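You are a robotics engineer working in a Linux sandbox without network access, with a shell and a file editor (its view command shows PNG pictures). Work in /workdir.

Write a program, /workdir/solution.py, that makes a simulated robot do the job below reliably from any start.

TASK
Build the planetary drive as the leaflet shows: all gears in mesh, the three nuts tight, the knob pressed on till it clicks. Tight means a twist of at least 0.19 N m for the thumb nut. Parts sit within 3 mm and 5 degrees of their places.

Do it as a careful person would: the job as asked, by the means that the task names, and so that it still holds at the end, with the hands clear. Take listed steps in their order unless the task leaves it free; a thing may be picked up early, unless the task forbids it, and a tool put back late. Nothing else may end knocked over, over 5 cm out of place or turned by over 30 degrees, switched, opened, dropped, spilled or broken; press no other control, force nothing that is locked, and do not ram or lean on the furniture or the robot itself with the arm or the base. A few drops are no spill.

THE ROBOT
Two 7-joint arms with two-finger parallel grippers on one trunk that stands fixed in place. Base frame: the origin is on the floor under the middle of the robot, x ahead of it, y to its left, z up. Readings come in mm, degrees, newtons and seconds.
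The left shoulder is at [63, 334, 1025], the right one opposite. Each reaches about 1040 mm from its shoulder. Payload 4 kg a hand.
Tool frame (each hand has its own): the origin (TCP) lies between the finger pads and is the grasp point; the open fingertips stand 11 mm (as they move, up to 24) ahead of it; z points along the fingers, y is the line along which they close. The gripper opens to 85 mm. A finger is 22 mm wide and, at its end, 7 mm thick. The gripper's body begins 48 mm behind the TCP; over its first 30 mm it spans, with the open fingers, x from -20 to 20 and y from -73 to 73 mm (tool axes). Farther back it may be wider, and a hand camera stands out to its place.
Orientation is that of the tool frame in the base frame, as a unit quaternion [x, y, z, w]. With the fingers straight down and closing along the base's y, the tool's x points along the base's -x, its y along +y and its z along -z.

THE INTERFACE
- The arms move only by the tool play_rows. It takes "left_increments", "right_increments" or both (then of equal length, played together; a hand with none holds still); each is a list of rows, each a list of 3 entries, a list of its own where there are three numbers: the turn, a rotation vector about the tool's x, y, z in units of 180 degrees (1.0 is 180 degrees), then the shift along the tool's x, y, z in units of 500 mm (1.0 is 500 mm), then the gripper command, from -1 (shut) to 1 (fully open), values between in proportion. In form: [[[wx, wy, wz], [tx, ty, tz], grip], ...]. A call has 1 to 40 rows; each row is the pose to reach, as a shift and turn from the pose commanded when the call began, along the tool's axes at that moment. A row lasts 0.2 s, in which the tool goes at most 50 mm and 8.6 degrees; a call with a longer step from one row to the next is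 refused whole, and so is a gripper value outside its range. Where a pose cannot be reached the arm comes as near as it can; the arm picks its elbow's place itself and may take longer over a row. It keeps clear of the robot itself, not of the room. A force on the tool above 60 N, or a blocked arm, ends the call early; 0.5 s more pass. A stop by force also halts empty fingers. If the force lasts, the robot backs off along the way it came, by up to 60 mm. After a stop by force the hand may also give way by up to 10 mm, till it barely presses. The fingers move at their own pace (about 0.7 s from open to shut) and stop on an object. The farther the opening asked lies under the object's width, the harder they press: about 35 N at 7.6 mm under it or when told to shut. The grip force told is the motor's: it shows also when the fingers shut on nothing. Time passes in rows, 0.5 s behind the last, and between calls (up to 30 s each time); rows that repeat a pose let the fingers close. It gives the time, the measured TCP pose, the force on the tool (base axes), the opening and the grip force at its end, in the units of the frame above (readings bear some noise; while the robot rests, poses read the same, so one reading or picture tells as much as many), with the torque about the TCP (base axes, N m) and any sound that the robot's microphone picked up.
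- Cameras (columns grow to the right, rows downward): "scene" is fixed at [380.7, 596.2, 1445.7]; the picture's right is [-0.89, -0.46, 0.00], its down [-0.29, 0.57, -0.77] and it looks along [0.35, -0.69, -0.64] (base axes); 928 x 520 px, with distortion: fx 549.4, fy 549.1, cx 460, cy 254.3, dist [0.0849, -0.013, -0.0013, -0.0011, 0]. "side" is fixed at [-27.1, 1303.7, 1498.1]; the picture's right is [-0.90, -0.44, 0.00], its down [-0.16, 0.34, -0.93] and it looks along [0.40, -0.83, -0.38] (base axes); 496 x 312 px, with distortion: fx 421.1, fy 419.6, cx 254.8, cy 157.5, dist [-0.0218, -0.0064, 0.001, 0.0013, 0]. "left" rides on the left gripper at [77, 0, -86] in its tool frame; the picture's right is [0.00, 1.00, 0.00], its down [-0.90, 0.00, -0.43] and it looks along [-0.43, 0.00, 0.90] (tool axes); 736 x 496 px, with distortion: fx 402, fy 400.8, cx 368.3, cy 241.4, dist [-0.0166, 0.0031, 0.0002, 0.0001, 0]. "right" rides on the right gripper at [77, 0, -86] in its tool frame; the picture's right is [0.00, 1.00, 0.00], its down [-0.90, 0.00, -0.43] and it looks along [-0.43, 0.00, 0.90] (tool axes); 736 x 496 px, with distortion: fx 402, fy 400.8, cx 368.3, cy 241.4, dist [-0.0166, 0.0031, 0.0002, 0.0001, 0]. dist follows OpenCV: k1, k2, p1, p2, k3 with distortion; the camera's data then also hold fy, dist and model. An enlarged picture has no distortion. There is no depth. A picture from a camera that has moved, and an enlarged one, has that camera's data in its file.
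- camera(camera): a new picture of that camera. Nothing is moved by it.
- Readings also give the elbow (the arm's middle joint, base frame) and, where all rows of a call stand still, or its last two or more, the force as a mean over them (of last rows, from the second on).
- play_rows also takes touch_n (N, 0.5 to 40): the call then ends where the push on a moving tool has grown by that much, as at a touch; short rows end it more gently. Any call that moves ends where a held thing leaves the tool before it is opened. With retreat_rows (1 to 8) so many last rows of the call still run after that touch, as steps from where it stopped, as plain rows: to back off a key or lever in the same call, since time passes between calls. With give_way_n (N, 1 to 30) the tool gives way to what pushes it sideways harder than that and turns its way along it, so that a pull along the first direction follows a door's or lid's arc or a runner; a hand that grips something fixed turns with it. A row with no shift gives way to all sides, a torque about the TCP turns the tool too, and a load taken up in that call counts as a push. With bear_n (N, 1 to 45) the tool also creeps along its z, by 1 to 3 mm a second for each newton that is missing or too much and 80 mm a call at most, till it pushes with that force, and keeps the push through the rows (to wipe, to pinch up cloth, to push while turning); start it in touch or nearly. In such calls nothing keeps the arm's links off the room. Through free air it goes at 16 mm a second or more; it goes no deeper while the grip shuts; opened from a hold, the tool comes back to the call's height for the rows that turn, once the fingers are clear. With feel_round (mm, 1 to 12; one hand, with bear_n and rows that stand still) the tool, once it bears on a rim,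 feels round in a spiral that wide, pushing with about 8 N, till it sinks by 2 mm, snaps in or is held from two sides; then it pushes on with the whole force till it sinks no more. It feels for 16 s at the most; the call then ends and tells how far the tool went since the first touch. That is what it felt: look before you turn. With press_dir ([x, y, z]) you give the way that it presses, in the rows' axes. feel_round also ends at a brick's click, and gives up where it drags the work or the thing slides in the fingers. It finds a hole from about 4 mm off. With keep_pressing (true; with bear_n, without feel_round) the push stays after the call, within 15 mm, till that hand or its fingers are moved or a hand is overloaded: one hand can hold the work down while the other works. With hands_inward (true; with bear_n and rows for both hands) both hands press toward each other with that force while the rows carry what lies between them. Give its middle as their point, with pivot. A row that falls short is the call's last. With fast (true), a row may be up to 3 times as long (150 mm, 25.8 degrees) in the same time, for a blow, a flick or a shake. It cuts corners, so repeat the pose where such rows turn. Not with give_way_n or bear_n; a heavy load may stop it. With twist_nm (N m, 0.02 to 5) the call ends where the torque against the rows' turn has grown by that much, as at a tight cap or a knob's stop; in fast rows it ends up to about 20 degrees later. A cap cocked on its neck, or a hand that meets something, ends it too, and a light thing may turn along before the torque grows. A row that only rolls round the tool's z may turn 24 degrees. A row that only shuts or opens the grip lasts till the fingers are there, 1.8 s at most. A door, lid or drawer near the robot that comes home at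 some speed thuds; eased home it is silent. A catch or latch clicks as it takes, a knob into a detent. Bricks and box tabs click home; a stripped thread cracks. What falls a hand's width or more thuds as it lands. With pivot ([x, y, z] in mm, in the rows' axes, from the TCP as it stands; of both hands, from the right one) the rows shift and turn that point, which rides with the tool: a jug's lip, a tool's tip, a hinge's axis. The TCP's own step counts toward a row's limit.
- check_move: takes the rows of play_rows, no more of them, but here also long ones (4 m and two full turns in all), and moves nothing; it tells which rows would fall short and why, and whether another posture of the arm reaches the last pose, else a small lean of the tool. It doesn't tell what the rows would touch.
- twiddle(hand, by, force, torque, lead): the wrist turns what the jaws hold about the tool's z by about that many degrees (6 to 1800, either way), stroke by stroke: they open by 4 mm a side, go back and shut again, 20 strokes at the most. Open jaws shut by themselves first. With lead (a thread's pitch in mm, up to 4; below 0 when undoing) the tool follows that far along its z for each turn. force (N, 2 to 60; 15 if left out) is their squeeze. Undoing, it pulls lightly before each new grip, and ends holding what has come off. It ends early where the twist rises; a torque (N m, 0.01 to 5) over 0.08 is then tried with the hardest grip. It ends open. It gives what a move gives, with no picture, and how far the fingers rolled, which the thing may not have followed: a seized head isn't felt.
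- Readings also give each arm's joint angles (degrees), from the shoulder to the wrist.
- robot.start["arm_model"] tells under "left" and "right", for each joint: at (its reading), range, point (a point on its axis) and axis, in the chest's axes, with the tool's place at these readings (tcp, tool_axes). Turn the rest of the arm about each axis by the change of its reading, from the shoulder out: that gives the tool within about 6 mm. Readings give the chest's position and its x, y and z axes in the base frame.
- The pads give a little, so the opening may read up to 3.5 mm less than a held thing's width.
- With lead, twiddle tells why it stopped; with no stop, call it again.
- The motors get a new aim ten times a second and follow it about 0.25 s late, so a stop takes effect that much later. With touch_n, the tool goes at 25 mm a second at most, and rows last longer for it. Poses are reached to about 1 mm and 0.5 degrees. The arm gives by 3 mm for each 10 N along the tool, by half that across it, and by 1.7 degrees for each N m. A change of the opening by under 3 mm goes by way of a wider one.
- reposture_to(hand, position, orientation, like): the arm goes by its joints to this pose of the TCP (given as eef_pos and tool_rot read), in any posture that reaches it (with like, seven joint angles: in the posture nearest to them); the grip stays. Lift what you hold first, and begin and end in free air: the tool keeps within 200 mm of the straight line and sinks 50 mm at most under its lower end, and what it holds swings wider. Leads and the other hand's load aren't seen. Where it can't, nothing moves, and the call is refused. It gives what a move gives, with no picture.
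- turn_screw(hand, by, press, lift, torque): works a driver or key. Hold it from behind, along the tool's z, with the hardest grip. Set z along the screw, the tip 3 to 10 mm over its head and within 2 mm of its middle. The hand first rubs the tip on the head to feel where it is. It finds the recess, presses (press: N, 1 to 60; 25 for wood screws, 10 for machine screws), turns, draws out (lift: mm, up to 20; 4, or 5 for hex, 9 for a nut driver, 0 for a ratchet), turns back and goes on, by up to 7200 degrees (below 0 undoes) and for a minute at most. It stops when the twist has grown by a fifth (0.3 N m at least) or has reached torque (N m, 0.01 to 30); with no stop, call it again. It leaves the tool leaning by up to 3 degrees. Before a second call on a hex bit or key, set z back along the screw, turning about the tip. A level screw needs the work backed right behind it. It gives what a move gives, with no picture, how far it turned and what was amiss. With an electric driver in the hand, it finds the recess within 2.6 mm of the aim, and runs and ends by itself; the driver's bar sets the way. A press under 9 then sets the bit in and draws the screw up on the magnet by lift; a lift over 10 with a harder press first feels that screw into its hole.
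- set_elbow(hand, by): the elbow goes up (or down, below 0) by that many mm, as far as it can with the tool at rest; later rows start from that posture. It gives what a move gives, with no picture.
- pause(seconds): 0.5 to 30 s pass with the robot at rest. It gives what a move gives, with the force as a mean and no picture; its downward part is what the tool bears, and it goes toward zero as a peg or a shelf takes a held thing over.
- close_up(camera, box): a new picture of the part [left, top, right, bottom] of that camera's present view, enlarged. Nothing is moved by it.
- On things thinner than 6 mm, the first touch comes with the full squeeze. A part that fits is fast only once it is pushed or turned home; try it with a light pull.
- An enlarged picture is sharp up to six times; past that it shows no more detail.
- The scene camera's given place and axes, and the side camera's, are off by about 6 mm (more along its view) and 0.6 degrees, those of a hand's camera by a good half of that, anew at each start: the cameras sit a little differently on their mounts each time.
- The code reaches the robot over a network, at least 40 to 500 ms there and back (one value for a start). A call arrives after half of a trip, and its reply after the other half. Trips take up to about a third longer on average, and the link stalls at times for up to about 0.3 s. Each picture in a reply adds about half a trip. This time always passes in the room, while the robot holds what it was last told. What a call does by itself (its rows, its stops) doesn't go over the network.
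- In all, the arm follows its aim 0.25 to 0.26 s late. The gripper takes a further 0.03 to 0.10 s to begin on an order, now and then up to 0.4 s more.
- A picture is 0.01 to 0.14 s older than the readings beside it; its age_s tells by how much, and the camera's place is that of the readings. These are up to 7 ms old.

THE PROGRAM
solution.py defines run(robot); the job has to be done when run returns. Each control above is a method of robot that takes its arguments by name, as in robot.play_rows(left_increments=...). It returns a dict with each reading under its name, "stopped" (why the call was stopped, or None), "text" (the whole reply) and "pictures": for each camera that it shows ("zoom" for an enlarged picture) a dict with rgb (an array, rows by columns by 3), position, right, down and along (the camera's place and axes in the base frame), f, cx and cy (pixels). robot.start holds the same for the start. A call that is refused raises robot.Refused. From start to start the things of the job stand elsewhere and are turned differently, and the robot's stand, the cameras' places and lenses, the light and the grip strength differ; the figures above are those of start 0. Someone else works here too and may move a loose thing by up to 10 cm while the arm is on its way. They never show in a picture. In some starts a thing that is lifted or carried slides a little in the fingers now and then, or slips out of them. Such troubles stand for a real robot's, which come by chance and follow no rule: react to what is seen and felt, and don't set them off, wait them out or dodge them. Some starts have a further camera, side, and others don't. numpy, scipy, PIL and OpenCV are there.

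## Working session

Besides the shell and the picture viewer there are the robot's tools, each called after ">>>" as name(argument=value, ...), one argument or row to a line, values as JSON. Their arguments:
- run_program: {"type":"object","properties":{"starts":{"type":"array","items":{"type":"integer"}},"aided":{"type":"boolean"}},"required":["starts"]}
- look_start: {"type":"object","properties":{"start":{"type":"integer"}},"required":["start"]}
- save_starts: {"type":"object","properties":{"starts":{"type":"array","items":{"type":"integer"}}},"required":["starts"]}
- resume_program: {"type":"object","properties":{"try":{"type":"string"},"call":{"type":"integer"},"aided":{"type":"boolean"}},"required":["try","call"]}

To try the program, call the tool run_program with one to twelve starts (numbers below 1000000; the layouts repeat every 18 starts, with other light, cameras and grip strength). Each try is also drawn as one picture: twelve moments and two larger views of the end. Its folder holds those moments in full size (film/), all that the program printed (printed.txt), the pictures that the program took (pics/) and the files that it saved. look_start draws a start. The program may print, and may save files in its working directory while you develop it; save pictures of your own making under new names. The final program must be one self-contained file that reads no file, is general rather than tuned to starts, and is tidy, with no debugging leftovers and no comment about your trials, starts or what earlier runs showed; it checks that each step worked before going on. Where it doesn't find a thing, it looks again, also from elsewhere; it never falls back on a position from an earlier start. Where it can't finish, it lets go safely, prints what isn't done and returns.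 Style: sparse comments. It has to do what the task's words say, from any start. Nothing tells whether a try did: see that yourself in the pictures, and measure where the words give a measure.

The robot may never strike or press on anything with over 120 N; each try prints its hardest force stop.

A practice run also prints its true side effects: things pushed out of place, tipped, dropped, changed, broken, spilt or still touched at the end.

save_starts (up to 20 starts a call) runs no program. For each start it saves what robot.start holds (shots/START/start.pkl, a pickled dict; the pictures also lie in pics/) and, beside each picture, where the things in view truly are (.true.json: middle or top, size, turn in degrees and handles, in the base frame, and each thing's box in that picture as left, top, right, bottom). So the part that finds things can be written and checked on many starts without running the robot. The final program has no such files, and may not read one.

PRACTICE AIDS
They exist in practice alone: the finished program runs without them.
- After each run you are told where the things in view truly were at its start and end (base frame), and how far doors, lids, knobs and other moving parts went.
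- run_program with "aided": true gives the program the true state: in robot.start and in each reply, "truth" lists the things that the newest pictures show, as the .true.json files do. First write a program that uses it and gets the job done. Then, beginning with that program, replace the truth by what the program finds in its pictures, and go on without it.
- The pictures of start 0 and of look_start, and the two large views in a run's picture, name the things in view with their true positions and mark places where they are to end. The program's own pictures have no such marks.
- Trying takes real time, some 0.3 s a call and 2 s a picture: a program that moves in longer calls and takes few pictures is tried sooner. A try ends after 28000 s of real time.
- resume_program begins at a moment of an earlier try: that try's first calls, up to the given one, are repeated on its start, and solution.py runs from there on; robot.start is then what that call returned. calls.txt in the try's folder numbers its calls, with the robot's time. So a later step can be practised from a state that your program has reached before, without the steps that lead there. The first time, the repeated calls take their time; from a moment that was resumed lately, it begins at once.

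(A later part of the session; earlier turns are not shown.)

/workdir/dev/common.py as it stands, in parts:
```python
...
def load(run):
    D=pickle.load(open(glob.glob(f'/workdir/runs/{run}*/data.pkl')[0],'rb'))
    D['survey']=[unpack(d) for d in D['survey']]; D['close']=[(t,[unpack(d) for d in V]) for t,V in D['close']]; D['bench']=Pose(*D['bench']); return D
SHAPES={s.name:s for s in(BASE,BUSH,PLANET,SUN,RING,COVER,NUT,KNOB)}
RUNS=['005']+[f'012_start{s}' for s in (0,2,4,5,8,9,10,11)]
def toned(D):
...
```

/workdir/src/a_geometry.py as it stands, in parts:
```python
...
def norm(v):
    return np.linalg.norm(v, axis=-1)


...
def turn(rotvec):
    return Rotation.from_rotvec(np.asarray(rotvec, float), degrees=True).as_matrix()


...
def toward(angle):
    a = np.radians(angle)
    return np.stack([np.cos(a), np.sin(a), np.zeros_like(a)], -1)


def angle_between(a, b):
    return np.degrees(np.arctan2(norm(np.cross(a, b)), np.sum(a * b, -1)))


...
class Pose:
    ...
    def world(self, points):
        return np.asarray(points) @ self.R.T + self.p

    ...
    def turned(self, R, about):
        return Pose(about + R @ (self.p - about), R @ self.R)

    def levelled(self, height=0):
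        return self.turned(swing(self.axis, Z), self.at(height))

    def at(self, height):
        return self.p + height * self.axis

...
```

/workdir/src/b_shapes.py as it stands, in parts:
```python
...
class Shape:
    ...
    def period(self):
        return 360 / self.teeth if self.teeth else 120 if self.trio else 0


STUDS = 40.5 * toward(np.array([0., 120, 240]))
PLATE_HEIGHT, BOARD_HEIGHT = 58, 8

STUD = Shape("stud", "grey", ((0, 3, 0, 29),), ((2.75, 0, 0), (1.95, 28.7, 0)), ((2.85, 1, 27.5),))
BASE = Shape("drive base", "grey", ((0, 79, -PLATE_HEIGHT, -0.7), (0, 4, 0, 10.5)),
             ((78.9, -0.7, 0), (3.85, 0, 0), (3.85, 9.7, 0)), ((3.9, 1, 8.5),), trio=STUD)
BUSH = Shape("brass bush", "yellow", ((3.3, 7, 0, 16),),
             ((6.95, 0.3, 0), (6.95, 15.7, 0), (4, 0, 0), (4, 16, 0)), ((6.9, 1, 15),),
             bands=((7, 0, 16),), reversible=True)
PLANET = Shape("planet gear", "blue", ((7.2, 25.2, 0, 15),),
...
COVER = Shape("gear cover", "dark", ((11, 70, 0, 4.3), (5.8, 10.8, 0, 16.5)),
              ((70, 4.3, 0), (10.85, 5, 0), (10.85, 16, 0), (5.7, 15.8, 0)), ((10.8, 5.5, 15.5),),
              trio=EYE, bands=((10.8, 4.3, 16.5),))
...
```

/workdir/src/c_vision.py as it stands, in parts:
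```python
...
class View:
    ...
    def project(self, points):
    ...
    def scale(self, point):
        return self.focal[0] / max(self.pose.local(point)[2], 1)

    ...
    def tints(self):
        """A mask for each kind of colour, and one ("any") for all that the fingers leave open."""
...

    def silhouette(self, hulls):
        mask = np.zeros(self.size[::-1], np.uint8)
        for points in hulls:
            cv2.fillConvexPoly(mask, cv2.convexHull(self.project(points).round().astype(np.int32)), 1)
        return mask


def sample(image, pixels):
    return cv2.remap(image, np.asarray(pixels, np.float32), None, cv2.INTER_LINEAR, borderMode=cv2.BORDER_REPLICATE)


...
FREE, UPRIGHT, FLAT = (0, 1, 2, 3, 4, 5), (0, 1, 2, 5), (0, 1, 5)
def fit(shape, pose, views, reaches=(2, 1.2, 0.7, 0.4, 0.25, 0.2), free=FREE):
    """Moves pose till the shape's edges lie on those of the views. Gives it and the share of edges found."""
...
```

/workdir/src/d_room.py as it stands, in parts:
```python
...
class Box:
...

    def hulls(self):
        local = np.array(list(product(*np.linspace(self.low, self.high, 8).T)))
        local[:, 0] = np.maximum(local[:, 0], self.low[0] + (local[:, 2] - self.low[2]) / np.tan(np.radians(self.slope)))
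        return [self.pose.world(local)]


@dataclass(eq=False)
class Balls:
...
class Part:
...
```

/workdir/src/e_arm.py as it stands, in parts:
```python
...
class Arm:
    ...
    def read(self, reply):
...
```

View /workdir/tmp/a.png

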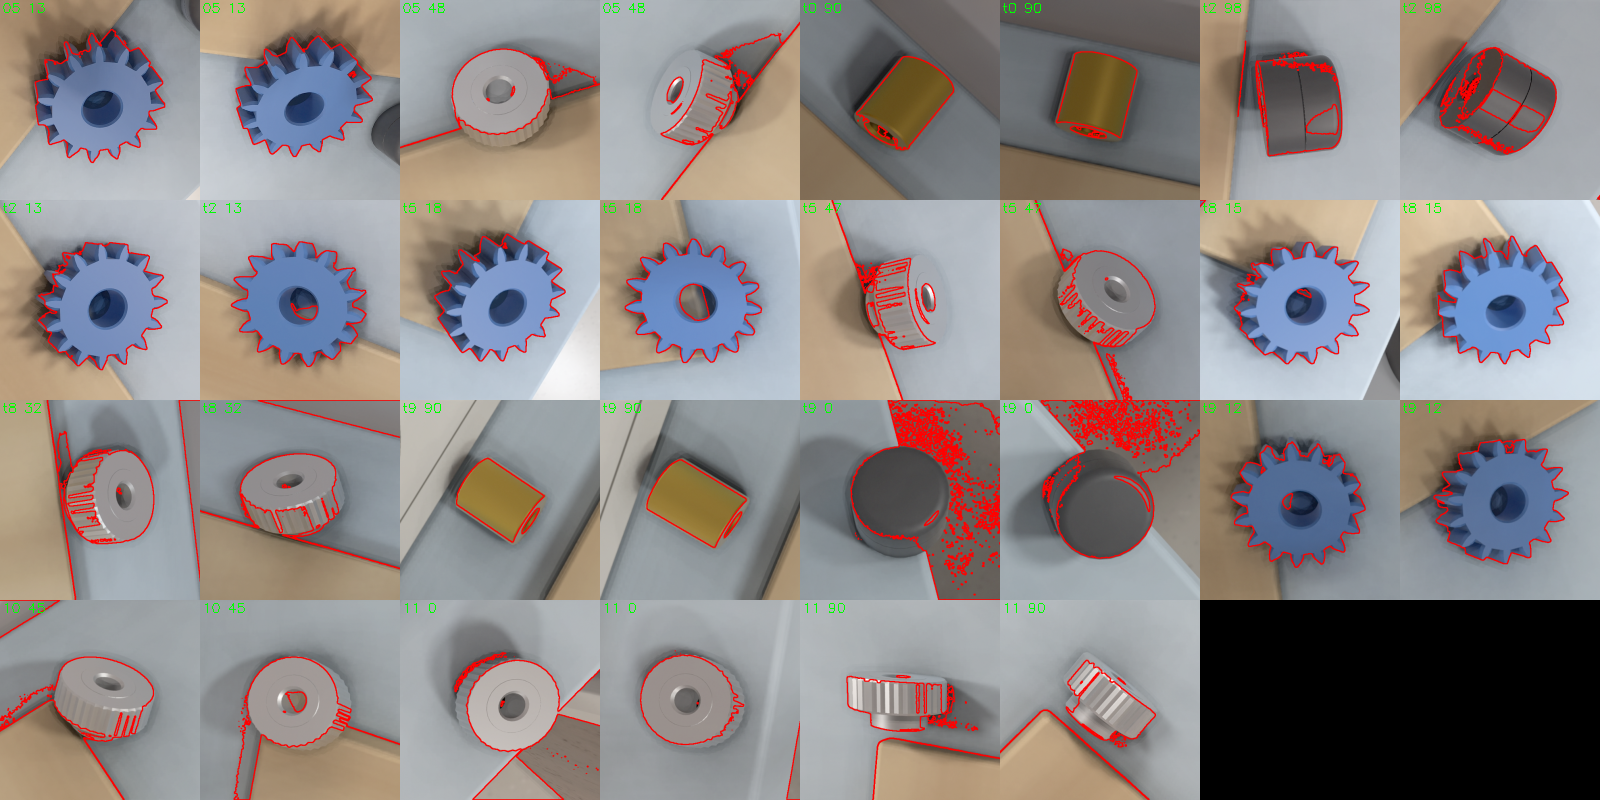

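```bash
cd /workdir && python3 - <<'E'
s=open('src/c_vision.py').read()
s=s.replace('''    def silhouette(self, hulls):
        mask = np.zeros(self.size[::-1], np.uint8)
        for points in hulls:
            cv2.fillConvexPoly(mask, cv2.convexHull(self.project(points).round().astype(np.int32)), 1)
        return mask
''','''    def silhouette(self, hulls, shrink=1):
        mask = np.zeros(self.size[::-1] // shrink, np.uint8)
        for points in hulls:
            cv2.fillConvexPoly(mask, cv2.convexHull(((self.project(points) + 0.5) // shrink).astype(np.int32)), 1)
        return mask
''')
open('src/c_vision.py','w').write(s)
s=open('src/d_room.py').read()
s=s.replace('''    def hulls(self):
        """For each solid, points along its two rims."""
        return [self.pose.world(np.vstack([r * toward(np.linspace(0, 360, int(12 + r / 2), endpoint=False)) + z * Z
                                           for z in ends])) for _, r, *ends in self.shape.solids]
''','''    def hulls(self):
        return [self.pose.world(hull) for hull in self.shape.hulls]

    @property
    def foot(self):
        return np.vstack(self.hulls())[:, 2].min()
''')
open('src/d_room.py','w').write(s)
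s=open('src/b_shapes.py').read()
s=s.replace('''        return 360 / self.teeth if self.teeth else 120 if self.trio else 0
''','''        return 360 / self.teeth if self.teeth else 120 if self.trio else 0

    @cached_property
    def hulls(self):
        """The corners of convex pieces that make up the shape."""
        pieces = []
        for bore, outer, *ends in self.solids:
            arcs = np.arange(0, 360, 20)[:, None] + [0, 10, 20] if bore > 20 else [np.linspace(0, 360, int(16 + outer / 2))]
            pieces += [np.vstack([r * toward(arc) + z * Z for r, z in product((outer, bore)[:1 + (bore > 20)], ends)])
                       for arc in arcs]
        return pieces
''')
open('src/b_shapes.py','w').write(s)
E
cat > src/d_zlocate.py <<'E'
# ---------------------------------------------------------------- how a part lies

SHRINK = 4


def attitudes(shape):
    most = 45 if shape.radius > 30 else 90 if shape.reversible else 180
    return [turn(tilt * toward(bearing)) for tilt in range(0, most + 1, 15)
            for bearing in np.linspace(0, 360, 1 + int(23 * np.sin(np.radians(tilt))), endpoint=False)]


def patch_map(view, shape):
    """For a shrunk picture: +1 where it has the shape's tint, -1 where it has another."""
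    vote = 2 * view.tints[shape.tint].astype(np.float32) - view.tints["any"]
    return cv2.resize(vote, tuple(view.size // SHRINK), interpolation=cv2.INTER_AREA)


def coverage(shape, pose, views):
    """The area (mm²) of the right tint within the shape's outline, less that of other tints."""
    return np.mean([np.sum(patch_map(view, shape) * view.silhouette(Part(shape, pose).hulls(), SHRINK))
                    * (SHRINK / view.scale(pose.p)) ** 2 for view in views])


def rough_poses(shape, guess, views, count=12):
    """Unlike poses near guess whose outlines best cover the patches of the shape's tint."""
    guess = Part(shape, guess)
    shifts = np.array(list(product(np.arange(-10, 11), np.arange(-10, 11), (-8, -4, 0, 4, 8))), float)
    maps, found = [patch_map(view, shape) for view in views], []
    for R in attitudes(shape):
        part = Part(shape, Pose(guess.middle - R[:, 2] * shape.height / 2, R))
        part.pose += (guess.foot - part.foot) * Z
        total = 0
        for view, patches in zip(views, maps):
            mask = view.silhouette(part.hulls()[shape is COVER:], SHRINK)
            x, y, w, h = cv2.boundingRect(mask)
            if w:
                response = cv2.matchTemplate(np.pad(patches, 40), mask[y:y + h, x:x + w].astype(np.float32), cv2.TM_CCORR)
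                moves = (view.project(part.middle + shifts) - view.project(part.middle)) / SHRINK
                total += sample(response, moves[None] + [x + 40, y + 40])[0] / view.scale(guess.middle) ** 2
        found.append((part.pose + shifts[np.argmax(total)], np.max(total)))
    poses = [found[0][0]]
    for pose, _ in sorted(found, key=second, reverse=True):
        if len(poses) < count and all(angle_between(pose.axis, other.axis) > 450 / shape.radius for other in poses):
            poses.append(pose)
    return poses


def best_turn(shape, pose, views, free=FREE):
    """Fits a shape whose turn about its own axis is unknown."""
    if shape.period:
        turns = np.linspace(0, shape.period, 5 if shape.teeth else 24, endpoint=False)
        pose, _ = max((fit(shape, pose @ Pose(np.zeros(3), turn(yaw * Z)), views, (1.5, 1, 0.6), free) for yaw in turns),
                      key=second)
    return fit(shape, pose, views, (0.8, 0.5, 0.3, 0.2), free)


def locate(shape, guess, views):
    """The pose of a part that lies near guess, any way up, and the share of its edges found there."""
    blank = replace(shape, teeth=0, trio=None) if shape.radius > 30 else shape
    fits = []
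    for start in [guess] + rough_poses(shape, guess, views):
        if not blank.teeth:
            start, _ = fit(blank, start, views, (4, 2.5, 1.5, 1) if shape.radius > 30 else (1.8, 1.2, 0.8))
        fits.append(best_turn(shape, start, views))
    return fits


E
cat > dev/an14.py <<'E'
exec(open('/workdir/dev/common.py').read())
ims=[]; rng=np.random.default_rng(0)
for run in [RUNS[int(i)] for i in sys.argv[1:]]:
    D=toned(load(run)); seen=set()
    for t,V in D['close']:
        s=SHAPES[t['name']]
        if s is BASE or len(V)<2 or (t['tilt']<3 and s in seen): continue
        seen.add(s); V=V[:2]; t0=time.time()
        g=Pose(np.r_[t['centre'][:2]+rng.normal(0,2.5,2),t['foot_top_z'][0]+1])
        F=locate(s,g,V); F.sort(key=second,reverse=True); P,sc=F[0]
        alt=[f for f in F if angle_between(f[0].axis,P.axis)%(173 if s.reversible else 360)>7 or norm(Part(s,f[0]).middle-Part(s,P).middle)>1.5]
        e=Part(s,P).middle-t['centre']
        print(run[-2:],s.name[:10].ljust(10),t['tilt'],round(P.tilt),e.round(1),round(sc,2),round(coverage(s,P,V)),'n',len(F)-len(alt),'alt',[(round(f[0].tilt),round(float(f[1]),2),round(coverage(s,f[0],V))) for f in alt[:1]],round(time.time()-t0,1))
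E
(python3 dev/an14.py 0 1 2 3 > tmp/o1 &  python3 dev/an14.py 4 5 6 7 8 > tmp/o2; wait); cat tmp/o1 tmp/o2 | sort -k2,3 -s
```

```text
05 brass bush 0 0 [-0.   0.7  1.8] 0.79 145 n 1 alt [(10, 0.32, 121)] 0.5
t0 brass bush 90 92 [ 0.3 -0.1  0.9] 0.69 210 n 1 alt [(78, 0.53, 212)] 0.4
t2 brass bush 0 0 [0.1 0.7 1.2] 0.89 129 n 1 alt [(12, 0.35, 84)] 0.5
t4 brass bush 0 1 [-0.1  0.4  1.1] 0.69 132 n 2 alt [(81, 0.28, 63)] 0.4
t5 brass bush 0 2 [-0.1 -0.4  1.5] 0.61 73 n 2 alt [(66, 0.3, 32)] 0.5
t8 brass bush 0 0 [0.9 0.4 1.3] 0.82 112 n 2 alt [(89, 0.26, 46)] 0.4
t9 brass bush 0 0 [-0.2  0.6  1.1] 0.82 133 n 2 alt [(100, 0.27, 79)] 0.4
t9 brass bush 90 83 [0.5 0.2 1.3] 0.63 202 n 2 alt [(74, 0.26, 124)] 0.4
10 brass bush 0 0 [-0.2  0.7  1.5] 0.84 128 n 2 alt [(68, 0.31, 77)] 0.5
11 brass bush 0 1 [-0.1  0.   2.1] 0.66 93 n 1 alt [(12, 0.3, 47)] 0.5
05 gear cover 0 0 [0.1 0.1 2.5] 0.85 -14569 n 8 alt [(22, 0.25, -13196)] 8.9
t0 gear cover 0 0 [-0.9  0.5  0.8] 0.85 -14437 n 6 alt [(5, 0.45, -14705)] 8.7
t2 gear cover 0 0 [-0.1  0.2  1.2] 0.92 -14500 n 8 alt [(16, 0.26, -14093)] 9.0
t4 gear cover 0 0 [0.4 0.1 1.4] 0.92 -14562 n 8 alt [(15, 0.24, -15281)] 9.3
t5 gear cover 0 0 [-0.1  0.3  1.5] 0.89 -14711 n 8 alt [(18, 0.21, -14681)] 9.7
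t8 gear cover 0 0 [0.6 0.9 2. ] 0.87 -14920 n 8 alt [(16, 0.28, -14257)] 8.7
t9 gear cover 0 0 [0.2 0.4 1.7] 0.85 -14454 n 8 alt [(13, 0.26, -15211)] 9.7
10 gear cover 0 0 [-0.5  0.4  1.9] 0.87 -14770 n 8 alt [(8, 0.46, -15054)] 9.7
11 gear cover 0 0 [0.2 0.4 2.1] 0.82 -14508 n 8 alt [(13, 0.3, -15570)] 9.7
05 hand knob  0 1 [0.3 0.8 0.2] 0.77 454 n 2 alt [(66, 0.43, 421)] 0.8
t0 hand knob  0 0 [-0.6  0.8  2.4] 0.75 237 n 2 alt [(179, 0.45, 189)] 0.8
t2 hand knob  98 98 [0.4 1.1 1. ] 0.85 212 n 1 alt [(82, 0.58, 204)] 0.8
t4 hand knob  0 0 [-0.1  0.1  1. ] 0.79 262 n 2 alt [(180, 0.49, 213)] 0.8
t5 hand knob  0 1 [0.2 0.2 0.5] 0.68 488 n 2 alt [(179, 0.46, 410)] 0.8
t8 hand knob  0 0 [ 0.7 -0.5  1.2] 0.75 528 n 2 alt [(180, 0.51, 440)] 0.8
t9 hand knob  0 0 [0.5 0.7 0.9] 0.74 505 n 1 alt [(179, 0.41, 442)] 0.8
10 hand knob  0 0 [-0.5  0.9  1. ] 0.73 363 n 2 alt [(180, 0.49, 302)] 0.8
11 hand knob  0 1 [0.4 0.6 1.3] 0.54 310 n 2 alt [(178, 0.41, 261)] 0.8
05 planet gea 13 12 [ 0.8  0.3 -0.2] 0.53 1455 n 3 alt [(21, 0.27, 1497)] 1.7
t0 planet gea 0 1 [-0.7  0.2  2.6] 0.56 1456 n 2 alt [(26, 0.25, 1409)] 1.7
t2 planet gea 13 14 [0.5 1.1 1.3] 0.7 1340 n 1 alt [(27, 0.43, 1272)] 1.8
t4 planet gea 0 0 [0.5 0.6 1.4] 0.62 1546 n 2 alt [(28, 0.28, 1516)] 1.9
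t5 planet gea 0 0 [0.8 0.  2.4] 0.62 1195 n 2 alt [(42, 0.27, 1134)] 1.9
t5 planet gea 18 18 [ 0.6 -0.3  1.1] 0.59 1173 n 2 alt [(23, 0.38, 1166)] 1.9
t8 planet gea 0 0 [0.  0.4 1.4] 0.64 1053 n 2 alt [(33, 0.23, 1029)] 1.7
t8 planet gea 15 15 [-0.1  0.8  0.7] 0.65 1338 n 3 alt [(8, 0.26, 1426)] 1.7
t9 planet gea 0 0 [-0.2 -0.6  2.2] 0.6 1384 n 2 alt [(27, 0.24, 1415)] 1.9
t9 planet gea 12 12 [0.  0.3 1.8] 0.58 1368 n 2 alt [(23, 0.38, 1374)] 1.7
10 planet gea 0 1 [-0.5  0.3  2. ] 0.65 1451 n 1 alt [(19, 0.32, 1419)] 1.8
11 planet gea 0 1 [0.2 0.1 1.1] 0.53 1567 n 1 alt [(30, 0.25, 1446)] 1.8
05 ring gear  0 0 [0.6 0.  1.1] 0.81 6539 n 8 alt [(7, 0.46, 5101)] 2.3
t0 ring gear  0 0 [-0.9  0.5  2.8] 0.72 5948 n 6 alt [(6, 0.35, 4907)] 2.1
t2 ring gear  0 0 [-0.6  1.4  1.2] 0.84 5509 n 7 alt [(7, 0.38, 4471)] 2.5
t4 ring gear  0 0 [ 0.3 -0.6  1.5] 0.76 4306 n 6 alt [(7, 0.35, 3422)] 2.2
t5 ring gear  0 0 [ 0.3 -0.1  2.3] 0.82 5595 n 6 alt [(5, 0.34, 4836)] 2.6
t8 ring gear  0 0 [0.4 0.6 1.4] 0.77 5481 n 6 alt [(5, 0.34, 4470)] 2.3
t9 ring gear  0 0 [-0.2  0.3  1.6] 0.76 6158 n 6 alt [(5, 0.34, 5711)] 2.4
10 ring gear  0 0 [-0.1  0.5  1.9] 0.77 6083 n 7 alt [(9, 0.29, 4972)] 2.4
11 ring gear  0 0 [0.2 1.4 1.3] 0.78 6266 n 8 alt [(9, 0.37, 3405)] 2.3
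05 sun gear   0 0 [-0.1  0.3  1.2] 0.66 570 n 1 alt [(1, 0.22, 493)] 1.9
t0 sun gear   0 0 [-0.1  0.5  0.3] 0.64 654 n 2 alt [(123, 0.22, 494)] 1.9
t2 sun gear   0 0 [0.2 0.8 0.8] 0.64 573 n 2 alt [(122, 0.22, 367)] 2.1
t4 sun gear   0 0 [0.2 0.2 0.1] 0.58 597 n 1 alt [(2, 0.23, 539)] 2.1
t5 sun gear   0 0 [0.5 0.1 0.1] 0.58 615 n 1 alt [(3, 0.19, 545)] 2.0
t8 sun gear   0 0 [0.2 0.1 0.5] 0.48 603 n 2 alt [(44, 0.2, 425)] 1.9
t9 sun gear   0 0 [0.1 0.4 0.2] 0.6 893 n 2 alt [(124, 0.2, 654)] 2.0
10 sun gear   0 0 [-0.3  0.7  0.8] 0.63 822 n 1 alt [(3, 0.22, 718)] 2.0
11 sun gear   0 0 [ 0.2 -0.2  1. ] 0.62 889 n 1 alt [(27, 0.23, 823)] 2.0
05 thumb nut  0 1 [ 0.8 -0.   1.6] 0.66 388 n 2 alt [(159, 0.3, 309)] 0.9
05 thumb nut  48 159 [ 0.8  1.7 -3.9] 0.36 203 n 1 alt [(20, 0.3, 255)] 0.9
t0 thumb nut  0 0 [-0.1  0.2  0.3] 0.83 352 n 2 alt [(171, 0.4, 295)] 0.9
t2 thumb nut  0 0 [-0.3  0.4 -0.2] 0.85 416 n 1 alt [(171, 0.4, 341)] 0.9
t4 thumb nut  0 0 [ 0.6 -0.6  0.7] 0.7 415 n 1 alt [(154, 0.29, 353)] 0.9
t5 thumb nut  0 1 [0.2 0.1 1. ] 0.74 271 n 1 alt [(137, 0.25, 282)] 1.0
t5 thumb nut  47 47 [0.  0.5 0.8] 0.54 132 n 1 alt [(58, 0.32, 145)] 0.9
t8 thumb nut  32 32 [ 1.  -0.   1.4] 0.67 288 n 1 alt [(149, 0.39, 232)] 0.9
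t9 thumb nut  0 0 [0.1 0.4 1. ] 0.73 401 n 1 alt [(48, 0.31, 349)] 0.9
10 thumb nut  45 45 [-0.8  0.7  1.4] 0.7 398 n 1 alt [(41, 0.35, 384)] 0.9
11 thumb nut  0 1 [-0.1  0.4  2.1] 0.73 440 n 1 alt [(156, 0.32, 377)] 0.9
11 thumb nut  90 95 [ 0.3 -0.4  1.3] 0.44 221 n 1 alt [(105, 0.27, 90)] 0.9
```

```bash
cd /workdir && python3 - <<'E'
s=open('src/d_zlocate.py').read()
a=s.index('    poses = [found[0][0]]')
s=s[:a]+'''    return [pose for pose, _ in found[:1] + sorted(found[1:], key=second, reverse=True)]


def best_turn(shape, pose, views, free=FREE):
    """Fits a shape whose turn about its own axis is unknown."""
    if shape.period:
        turns = np.linspace(0, shape.period, 5 if shape.teeth else 24, endpoint=False)
        pose, _ = max((fit(shape, pose.spun(yaw), views, (1.5, 1, 0.6), free) for yaw in turns), key=second)
    return fit(shape, pose, views, (0.8, 0.5, 0.3, 0.2), free)


def shaken(shape, pose, views):
    """The best fit from pose and from poses a little off it."""
    middle = pose.at(shape.height / 2)
    starts = [pose.turned(turn(pose.R @ toward(a) * 110 / shape.radius), middle) for a in range(0, 360, 60)]
    starts += [pose + way * pose.axis for way in (-1.5, 0, 1.5)]
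    return max((fit(shape, start, views, (1.2, 0.8, 0.5, 0.3, 0.2)) for start in starts), key=second)


def locate(shape, guess, views):
    """The pose of a part that lies near guess, any way up, and the share of its edges found there."""
    large, fits = shape.radius > 30, []
    for start in [guess] + rough_poses(shape, guess, views)[:20 if shape.period else 80]:
        if large or not shape.teeth:
            start, _ = fit(replace(shape, teeth=0, trio=None), start, views, (5, 3, 1.8, 1.2, 0.8)[0 if large else 2:])
        fits.append(best_turn(shape, start, views))
        if shape.period and fits[-1][1] > (0.65 if large else 0.52):
            break
    return max((shaken(shape, pose, views) for pose, _ in sorted(fits, key=second)[-4:]), key=second)


'''
s=s.replace('def rough_poses(shape, guess, views, count=12):\n    """Unlike poses near guess whose outlines best cover the patches of the shape\'s tint."""','def rough_poses(shape, guess, views):\n    """Poses near guess that cover the patches of the shape\'s tint: the upright one, then the best first."""')
open('src/d_zlocate.py','w').write(s)
s=open('src/a_geometry.py').read()
s=s.replace('''    def levelled(''','''    def spun(self, angle):
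        return Pose(self.p, self.R @ turn(angle * Z))

    def levelled(''')
open('src/a_geometry.py','w').write(s)
E
cat > dev/an14.py <<'E'
exec(open('/workdir/dev/common.py').read())
ims=[]; rng=np.random.default_rng(0); S={}
for run in [RUNS[int(i)] for i in sys.argv[1:]]:
    D=toned(load(run))
    for t,V in D['close']:
        s=SHAPES[t['name']]
        if s is BASE or len(V)<2: continue
        for W in [V[:2]]+([V] if len(V)>2 else []):
            t0=time.time()
            g=Pose(np.r_[t['centre'][:2]+rng.normal(0,2.5,2),t['foot_top_z'][0]+1])
            P,sc=locate(s,g,W); e=Part(s,P).middle-t['centre']-1.2*Z; S.setdefault(s.name,[]).append((sc,coverage(s,P,W),time.time()-t0))
            if abs(P.tilt-t['tilt'])>2 or norm(e)>2 or t['tilt']>20: print(run[-2:],s.name[:10].ljust(10),len(W),t['tilt'],round(P.tilt),e.round(1),round(sc,2))
for k,v in S.items(): print(k,np.min(v,0),np.max(v,0))
E
(python3 dev/an14.py 0 1 2 3 > tmp/o1 &  python3 dev/an14.py 4 5 6 7 8 > tmp/o2; wait); cat tmp/o1 tmp/o2
```

```text
05 thumb nut  2 48 48 [ 0.3  0.6 -0. ] 0.63
05 thumb nut  3 48 48 [ 0.2  0.4 -0.1] 0.6
t0 brass bush 2 90 89 [ 0.3 -0.1 -0.3] 0.7
t0 brass bush 3 90 92 [ 0.1 -0.2  0.1] 0.63
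t0 brass bush 2 0 2 [-0.7  0.  -0.3] 0.64
t2 hand knob  2 98 98 [ 0.4  1.1 -0.2] 0.85
t2 hand knob  3 98 98 [ 0.5  1.1 -0. ] 0.81
hand knob [  0.75 211.43   3.46] [  0.85 455.56   5.32]
ring gear [   0.72 4380.49    0.8 ] [   0.84 6538.96    0.88]
planet gear [   0.53 1032.36    0.68] [   0.76 1566.94    1.58]
brass bush [ 0.63 87.81  2.96] [  0.89 244.89   4.78]
gear cover [     0.85 -14568.7       1.21] [     0.92 -14437.11      1.41]
thumb nut [  0.6  112.44   4.31] [  0.85 416.36   7.44]
sun gear [  0.59 570.07   1.04] [  0.66 653.95   1.41]
t5 thumb nut  2 47 47 [ 0.   0.5 -0.2] 0.59
t5 thumb nut  3 47 47 [-0.   0.7 -0. ] 0.64
t8 thumb nut  2 32 32 [ 1.  -0.   0.2] 0.68
t8 thumb nut  3 32 32 [ 1.1 -0.   0.3] 0.51
t9 brass bush 2 90 88 [-0.1  0.3 -0. ] 0.67
t9 brass bush 3 90 91 [-0.2  0.   0.5] 0.67
10 thumb nut  2 45 45 [-0.8  0.7  0.2] 0.71
10 thumb nut  3 45 45 [-0.9  0.7  0.3] 0.65
11 thumb nut  2 90 91 [0.5 0.6 0.5] 0.54
11 thumb nut  3 90 90 [ 0.2  0.5 -0.2] 0.56
ring gear [   0.76 5489.94    0.88] [   0.82 6265.93    0.95]
planet gear [  0.53 948.32   0.71] [   0.65 1559.17    1.69]
gear cover [     0.82 -14920.22      1.24] [     0.89 -14454.55      1.42]
thumb nut [  0.51 129.27   4.43] [  0.77 440.94   8.39]
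brass bush [ 0.63 64.39  2.94] [  0.87 241.13   4.79]
sun gear [  0.49 601.15   1.  ] [  0.64 892.55   4.42]
hand knob [  0.54 311.42   3.36] [  0.75 528.59   3.74]
```

```bash
cd /workdir && cat runs/006_start15/printed.txt | cut -c1-170 | sed -n '1,14p;48,80p'; grep -h heard runs/011*/printed.txt | cut -c1-330 | head -3
```

```text
left [ 4.82 -0.56 -7.42] [-0.04 -0.06 -0.41] [-0.1   0.17  1.07]
right [-0.72  1.39 -3.92] [-0.07 -0.01 -0.23] [0.03 0.02 0.66]
located right drive base [735.98 -73.61 798.99] 1.2 0.59
located right brass bush [629.6    7.   741.55] -0.0 0.82
grasp 28 1.23 16 150 [-0.69  0.4  29.39] 0.2
 at [-0.42  0.44  0.55]
 width 13.7 33.6 [ 0.31  0.07 -0.16]
 inhand [-0.34  0.19  2.16] [-0.2   2.81 -0.06] 0.89 y 0.1
 inhand [ 0.04 -0.02 -0.08] [ 0.15 -0.    0.03] 0.9 y 0.1
 inhand [-0.04  0.02  0.06] [-0.13  0.01 -0.03] 0.9 y 0.1
 err [-0.18 -0.23 32.77] 0.3 -0.21
 down [ 0.36  0.73 26.42] [-0.1 -1.2  0.7] [-0.01 -0.02  0.  ] ["stopped in row 5 (right hand): the force on the tool changed by as much as was asked; the commanded pose 
 seated [0.73 0.18 1.12] 0.0 0.79 153.7
located right brass bush [ 575.37 -137.4   741.69] -0.0 0.77
 inhand [-0.09  0.01  0.06] [ 0.06 -0.05 -0.07] 0.67 y -0.37
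 inhand [-0.04  0.02  0.07] [-0.05  0.17 -0.06] 0.67 y -0.36
 err [ 0.02  0.89 31.88] 0.26 -0.01
 inhand [ 0.03 -0.01 -0.05] [0.06 0.   0.06] 0.68 y -0.36
 err [-0.66  0.11 32.98] 0.24 -0.05
 inhand [0. 0. 0.] [-0.04 -0.01 -0.01] 0.68 y -0.36
 err [-0.65  0.1  33.08] 0.27 -0.05
 down [-0.54 -0.8   2.32] [-0.7  0.1 -0.3] [ 0.02  0.   -0.01] ["stopped in row 15 (left hand): the force on the tool changed by as much as was asked; the commanded pose 
 seated [-0.36 -0.63  3.  ] -0.2 0.66 278.3
located left planet gear [535.53  44.18 741.49] -0.6 0.64
grasp 28 1.2 16 -163 [-1.64 -0.53 26.14] 0.2
 at [-0.74 -0.33 -0.33]
 width 49.7 34.2 [-0.07 -0.1   0.2 ]
 inhand [ 0.79 -0.58 -0.29] [-0.1  -0.57  0.67] 0.67 y 0.06
 inhand [-0.05 -0.    0.03] [-0.03 -0.08 -0.02] 0.67 y 0.05
 inhand [ 0.   -0.    0.01] [0.01 0.04 0.01] 0.68 y 0.05
 err [-0.57 -0.3  32.75] 0.22 -0.23
 inhand [ 0.01 -0.    0.  ] [0.03 0.03 0.03] 0.67 y 0.05
 err [-0.05 -1.14 33.55] 0.23 0.25
 inhand [-0.    0.01  0.01] [-0.05  0.04 -0.04] 0.68 y 0.05
 err [-0.07  0.53 31.47] 0.43 -0.23
 down [0.74 0.12 1.97] [-0.1  1.2  0.7] [ 0.02 -0.01 -0.01] ["stopped in row 15 (left hand): the force on the tool changed by as much as was asked; the commanded pose now
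 seated [ 0.77 -0.3   2.65] -0.1 0.63 314.6
located left planet gear [559.85 284.76 741.21] -5.6 0.62
grasp 28 1.41 16 24 [ 1.49  0.86 26.14] 0.2
 at [-0.37  0.58  0.14]
 width 49.6 32.2 [-0.05 -0.22  0.15]
 inhand [-0.04 -0.73 -0.65] [-0.16 -1.   -0.15] 0.67 y 0.04
 inhand [ 0.05 -0.04 -0.05] [ 0.3  -0.04  0.17] 0.68 y 0.04
 inhand [ 0.    0.01 -0.03] [ 0.   -0.03  0.01] 0.67 y 0.05
 err [-0.35 -0.13 32.63] 0.33 -0.07
 inhand [-0.   -0.    0.01] [-0.    0.   -0.01] 0.67 y 0.05
 err [ 0.66 -0.51 32.38] 0.27 -0.09
down [0.33 0.43 0.04] [ 0.  -0.5  0.9] ['heard: snap', 'stopped in row 11 (right hand): the force on the tool change'] ['stopped', 'text', 't', 'heard', 'stopped in row 11 (right hand)', 'truth', 'pictures']
```

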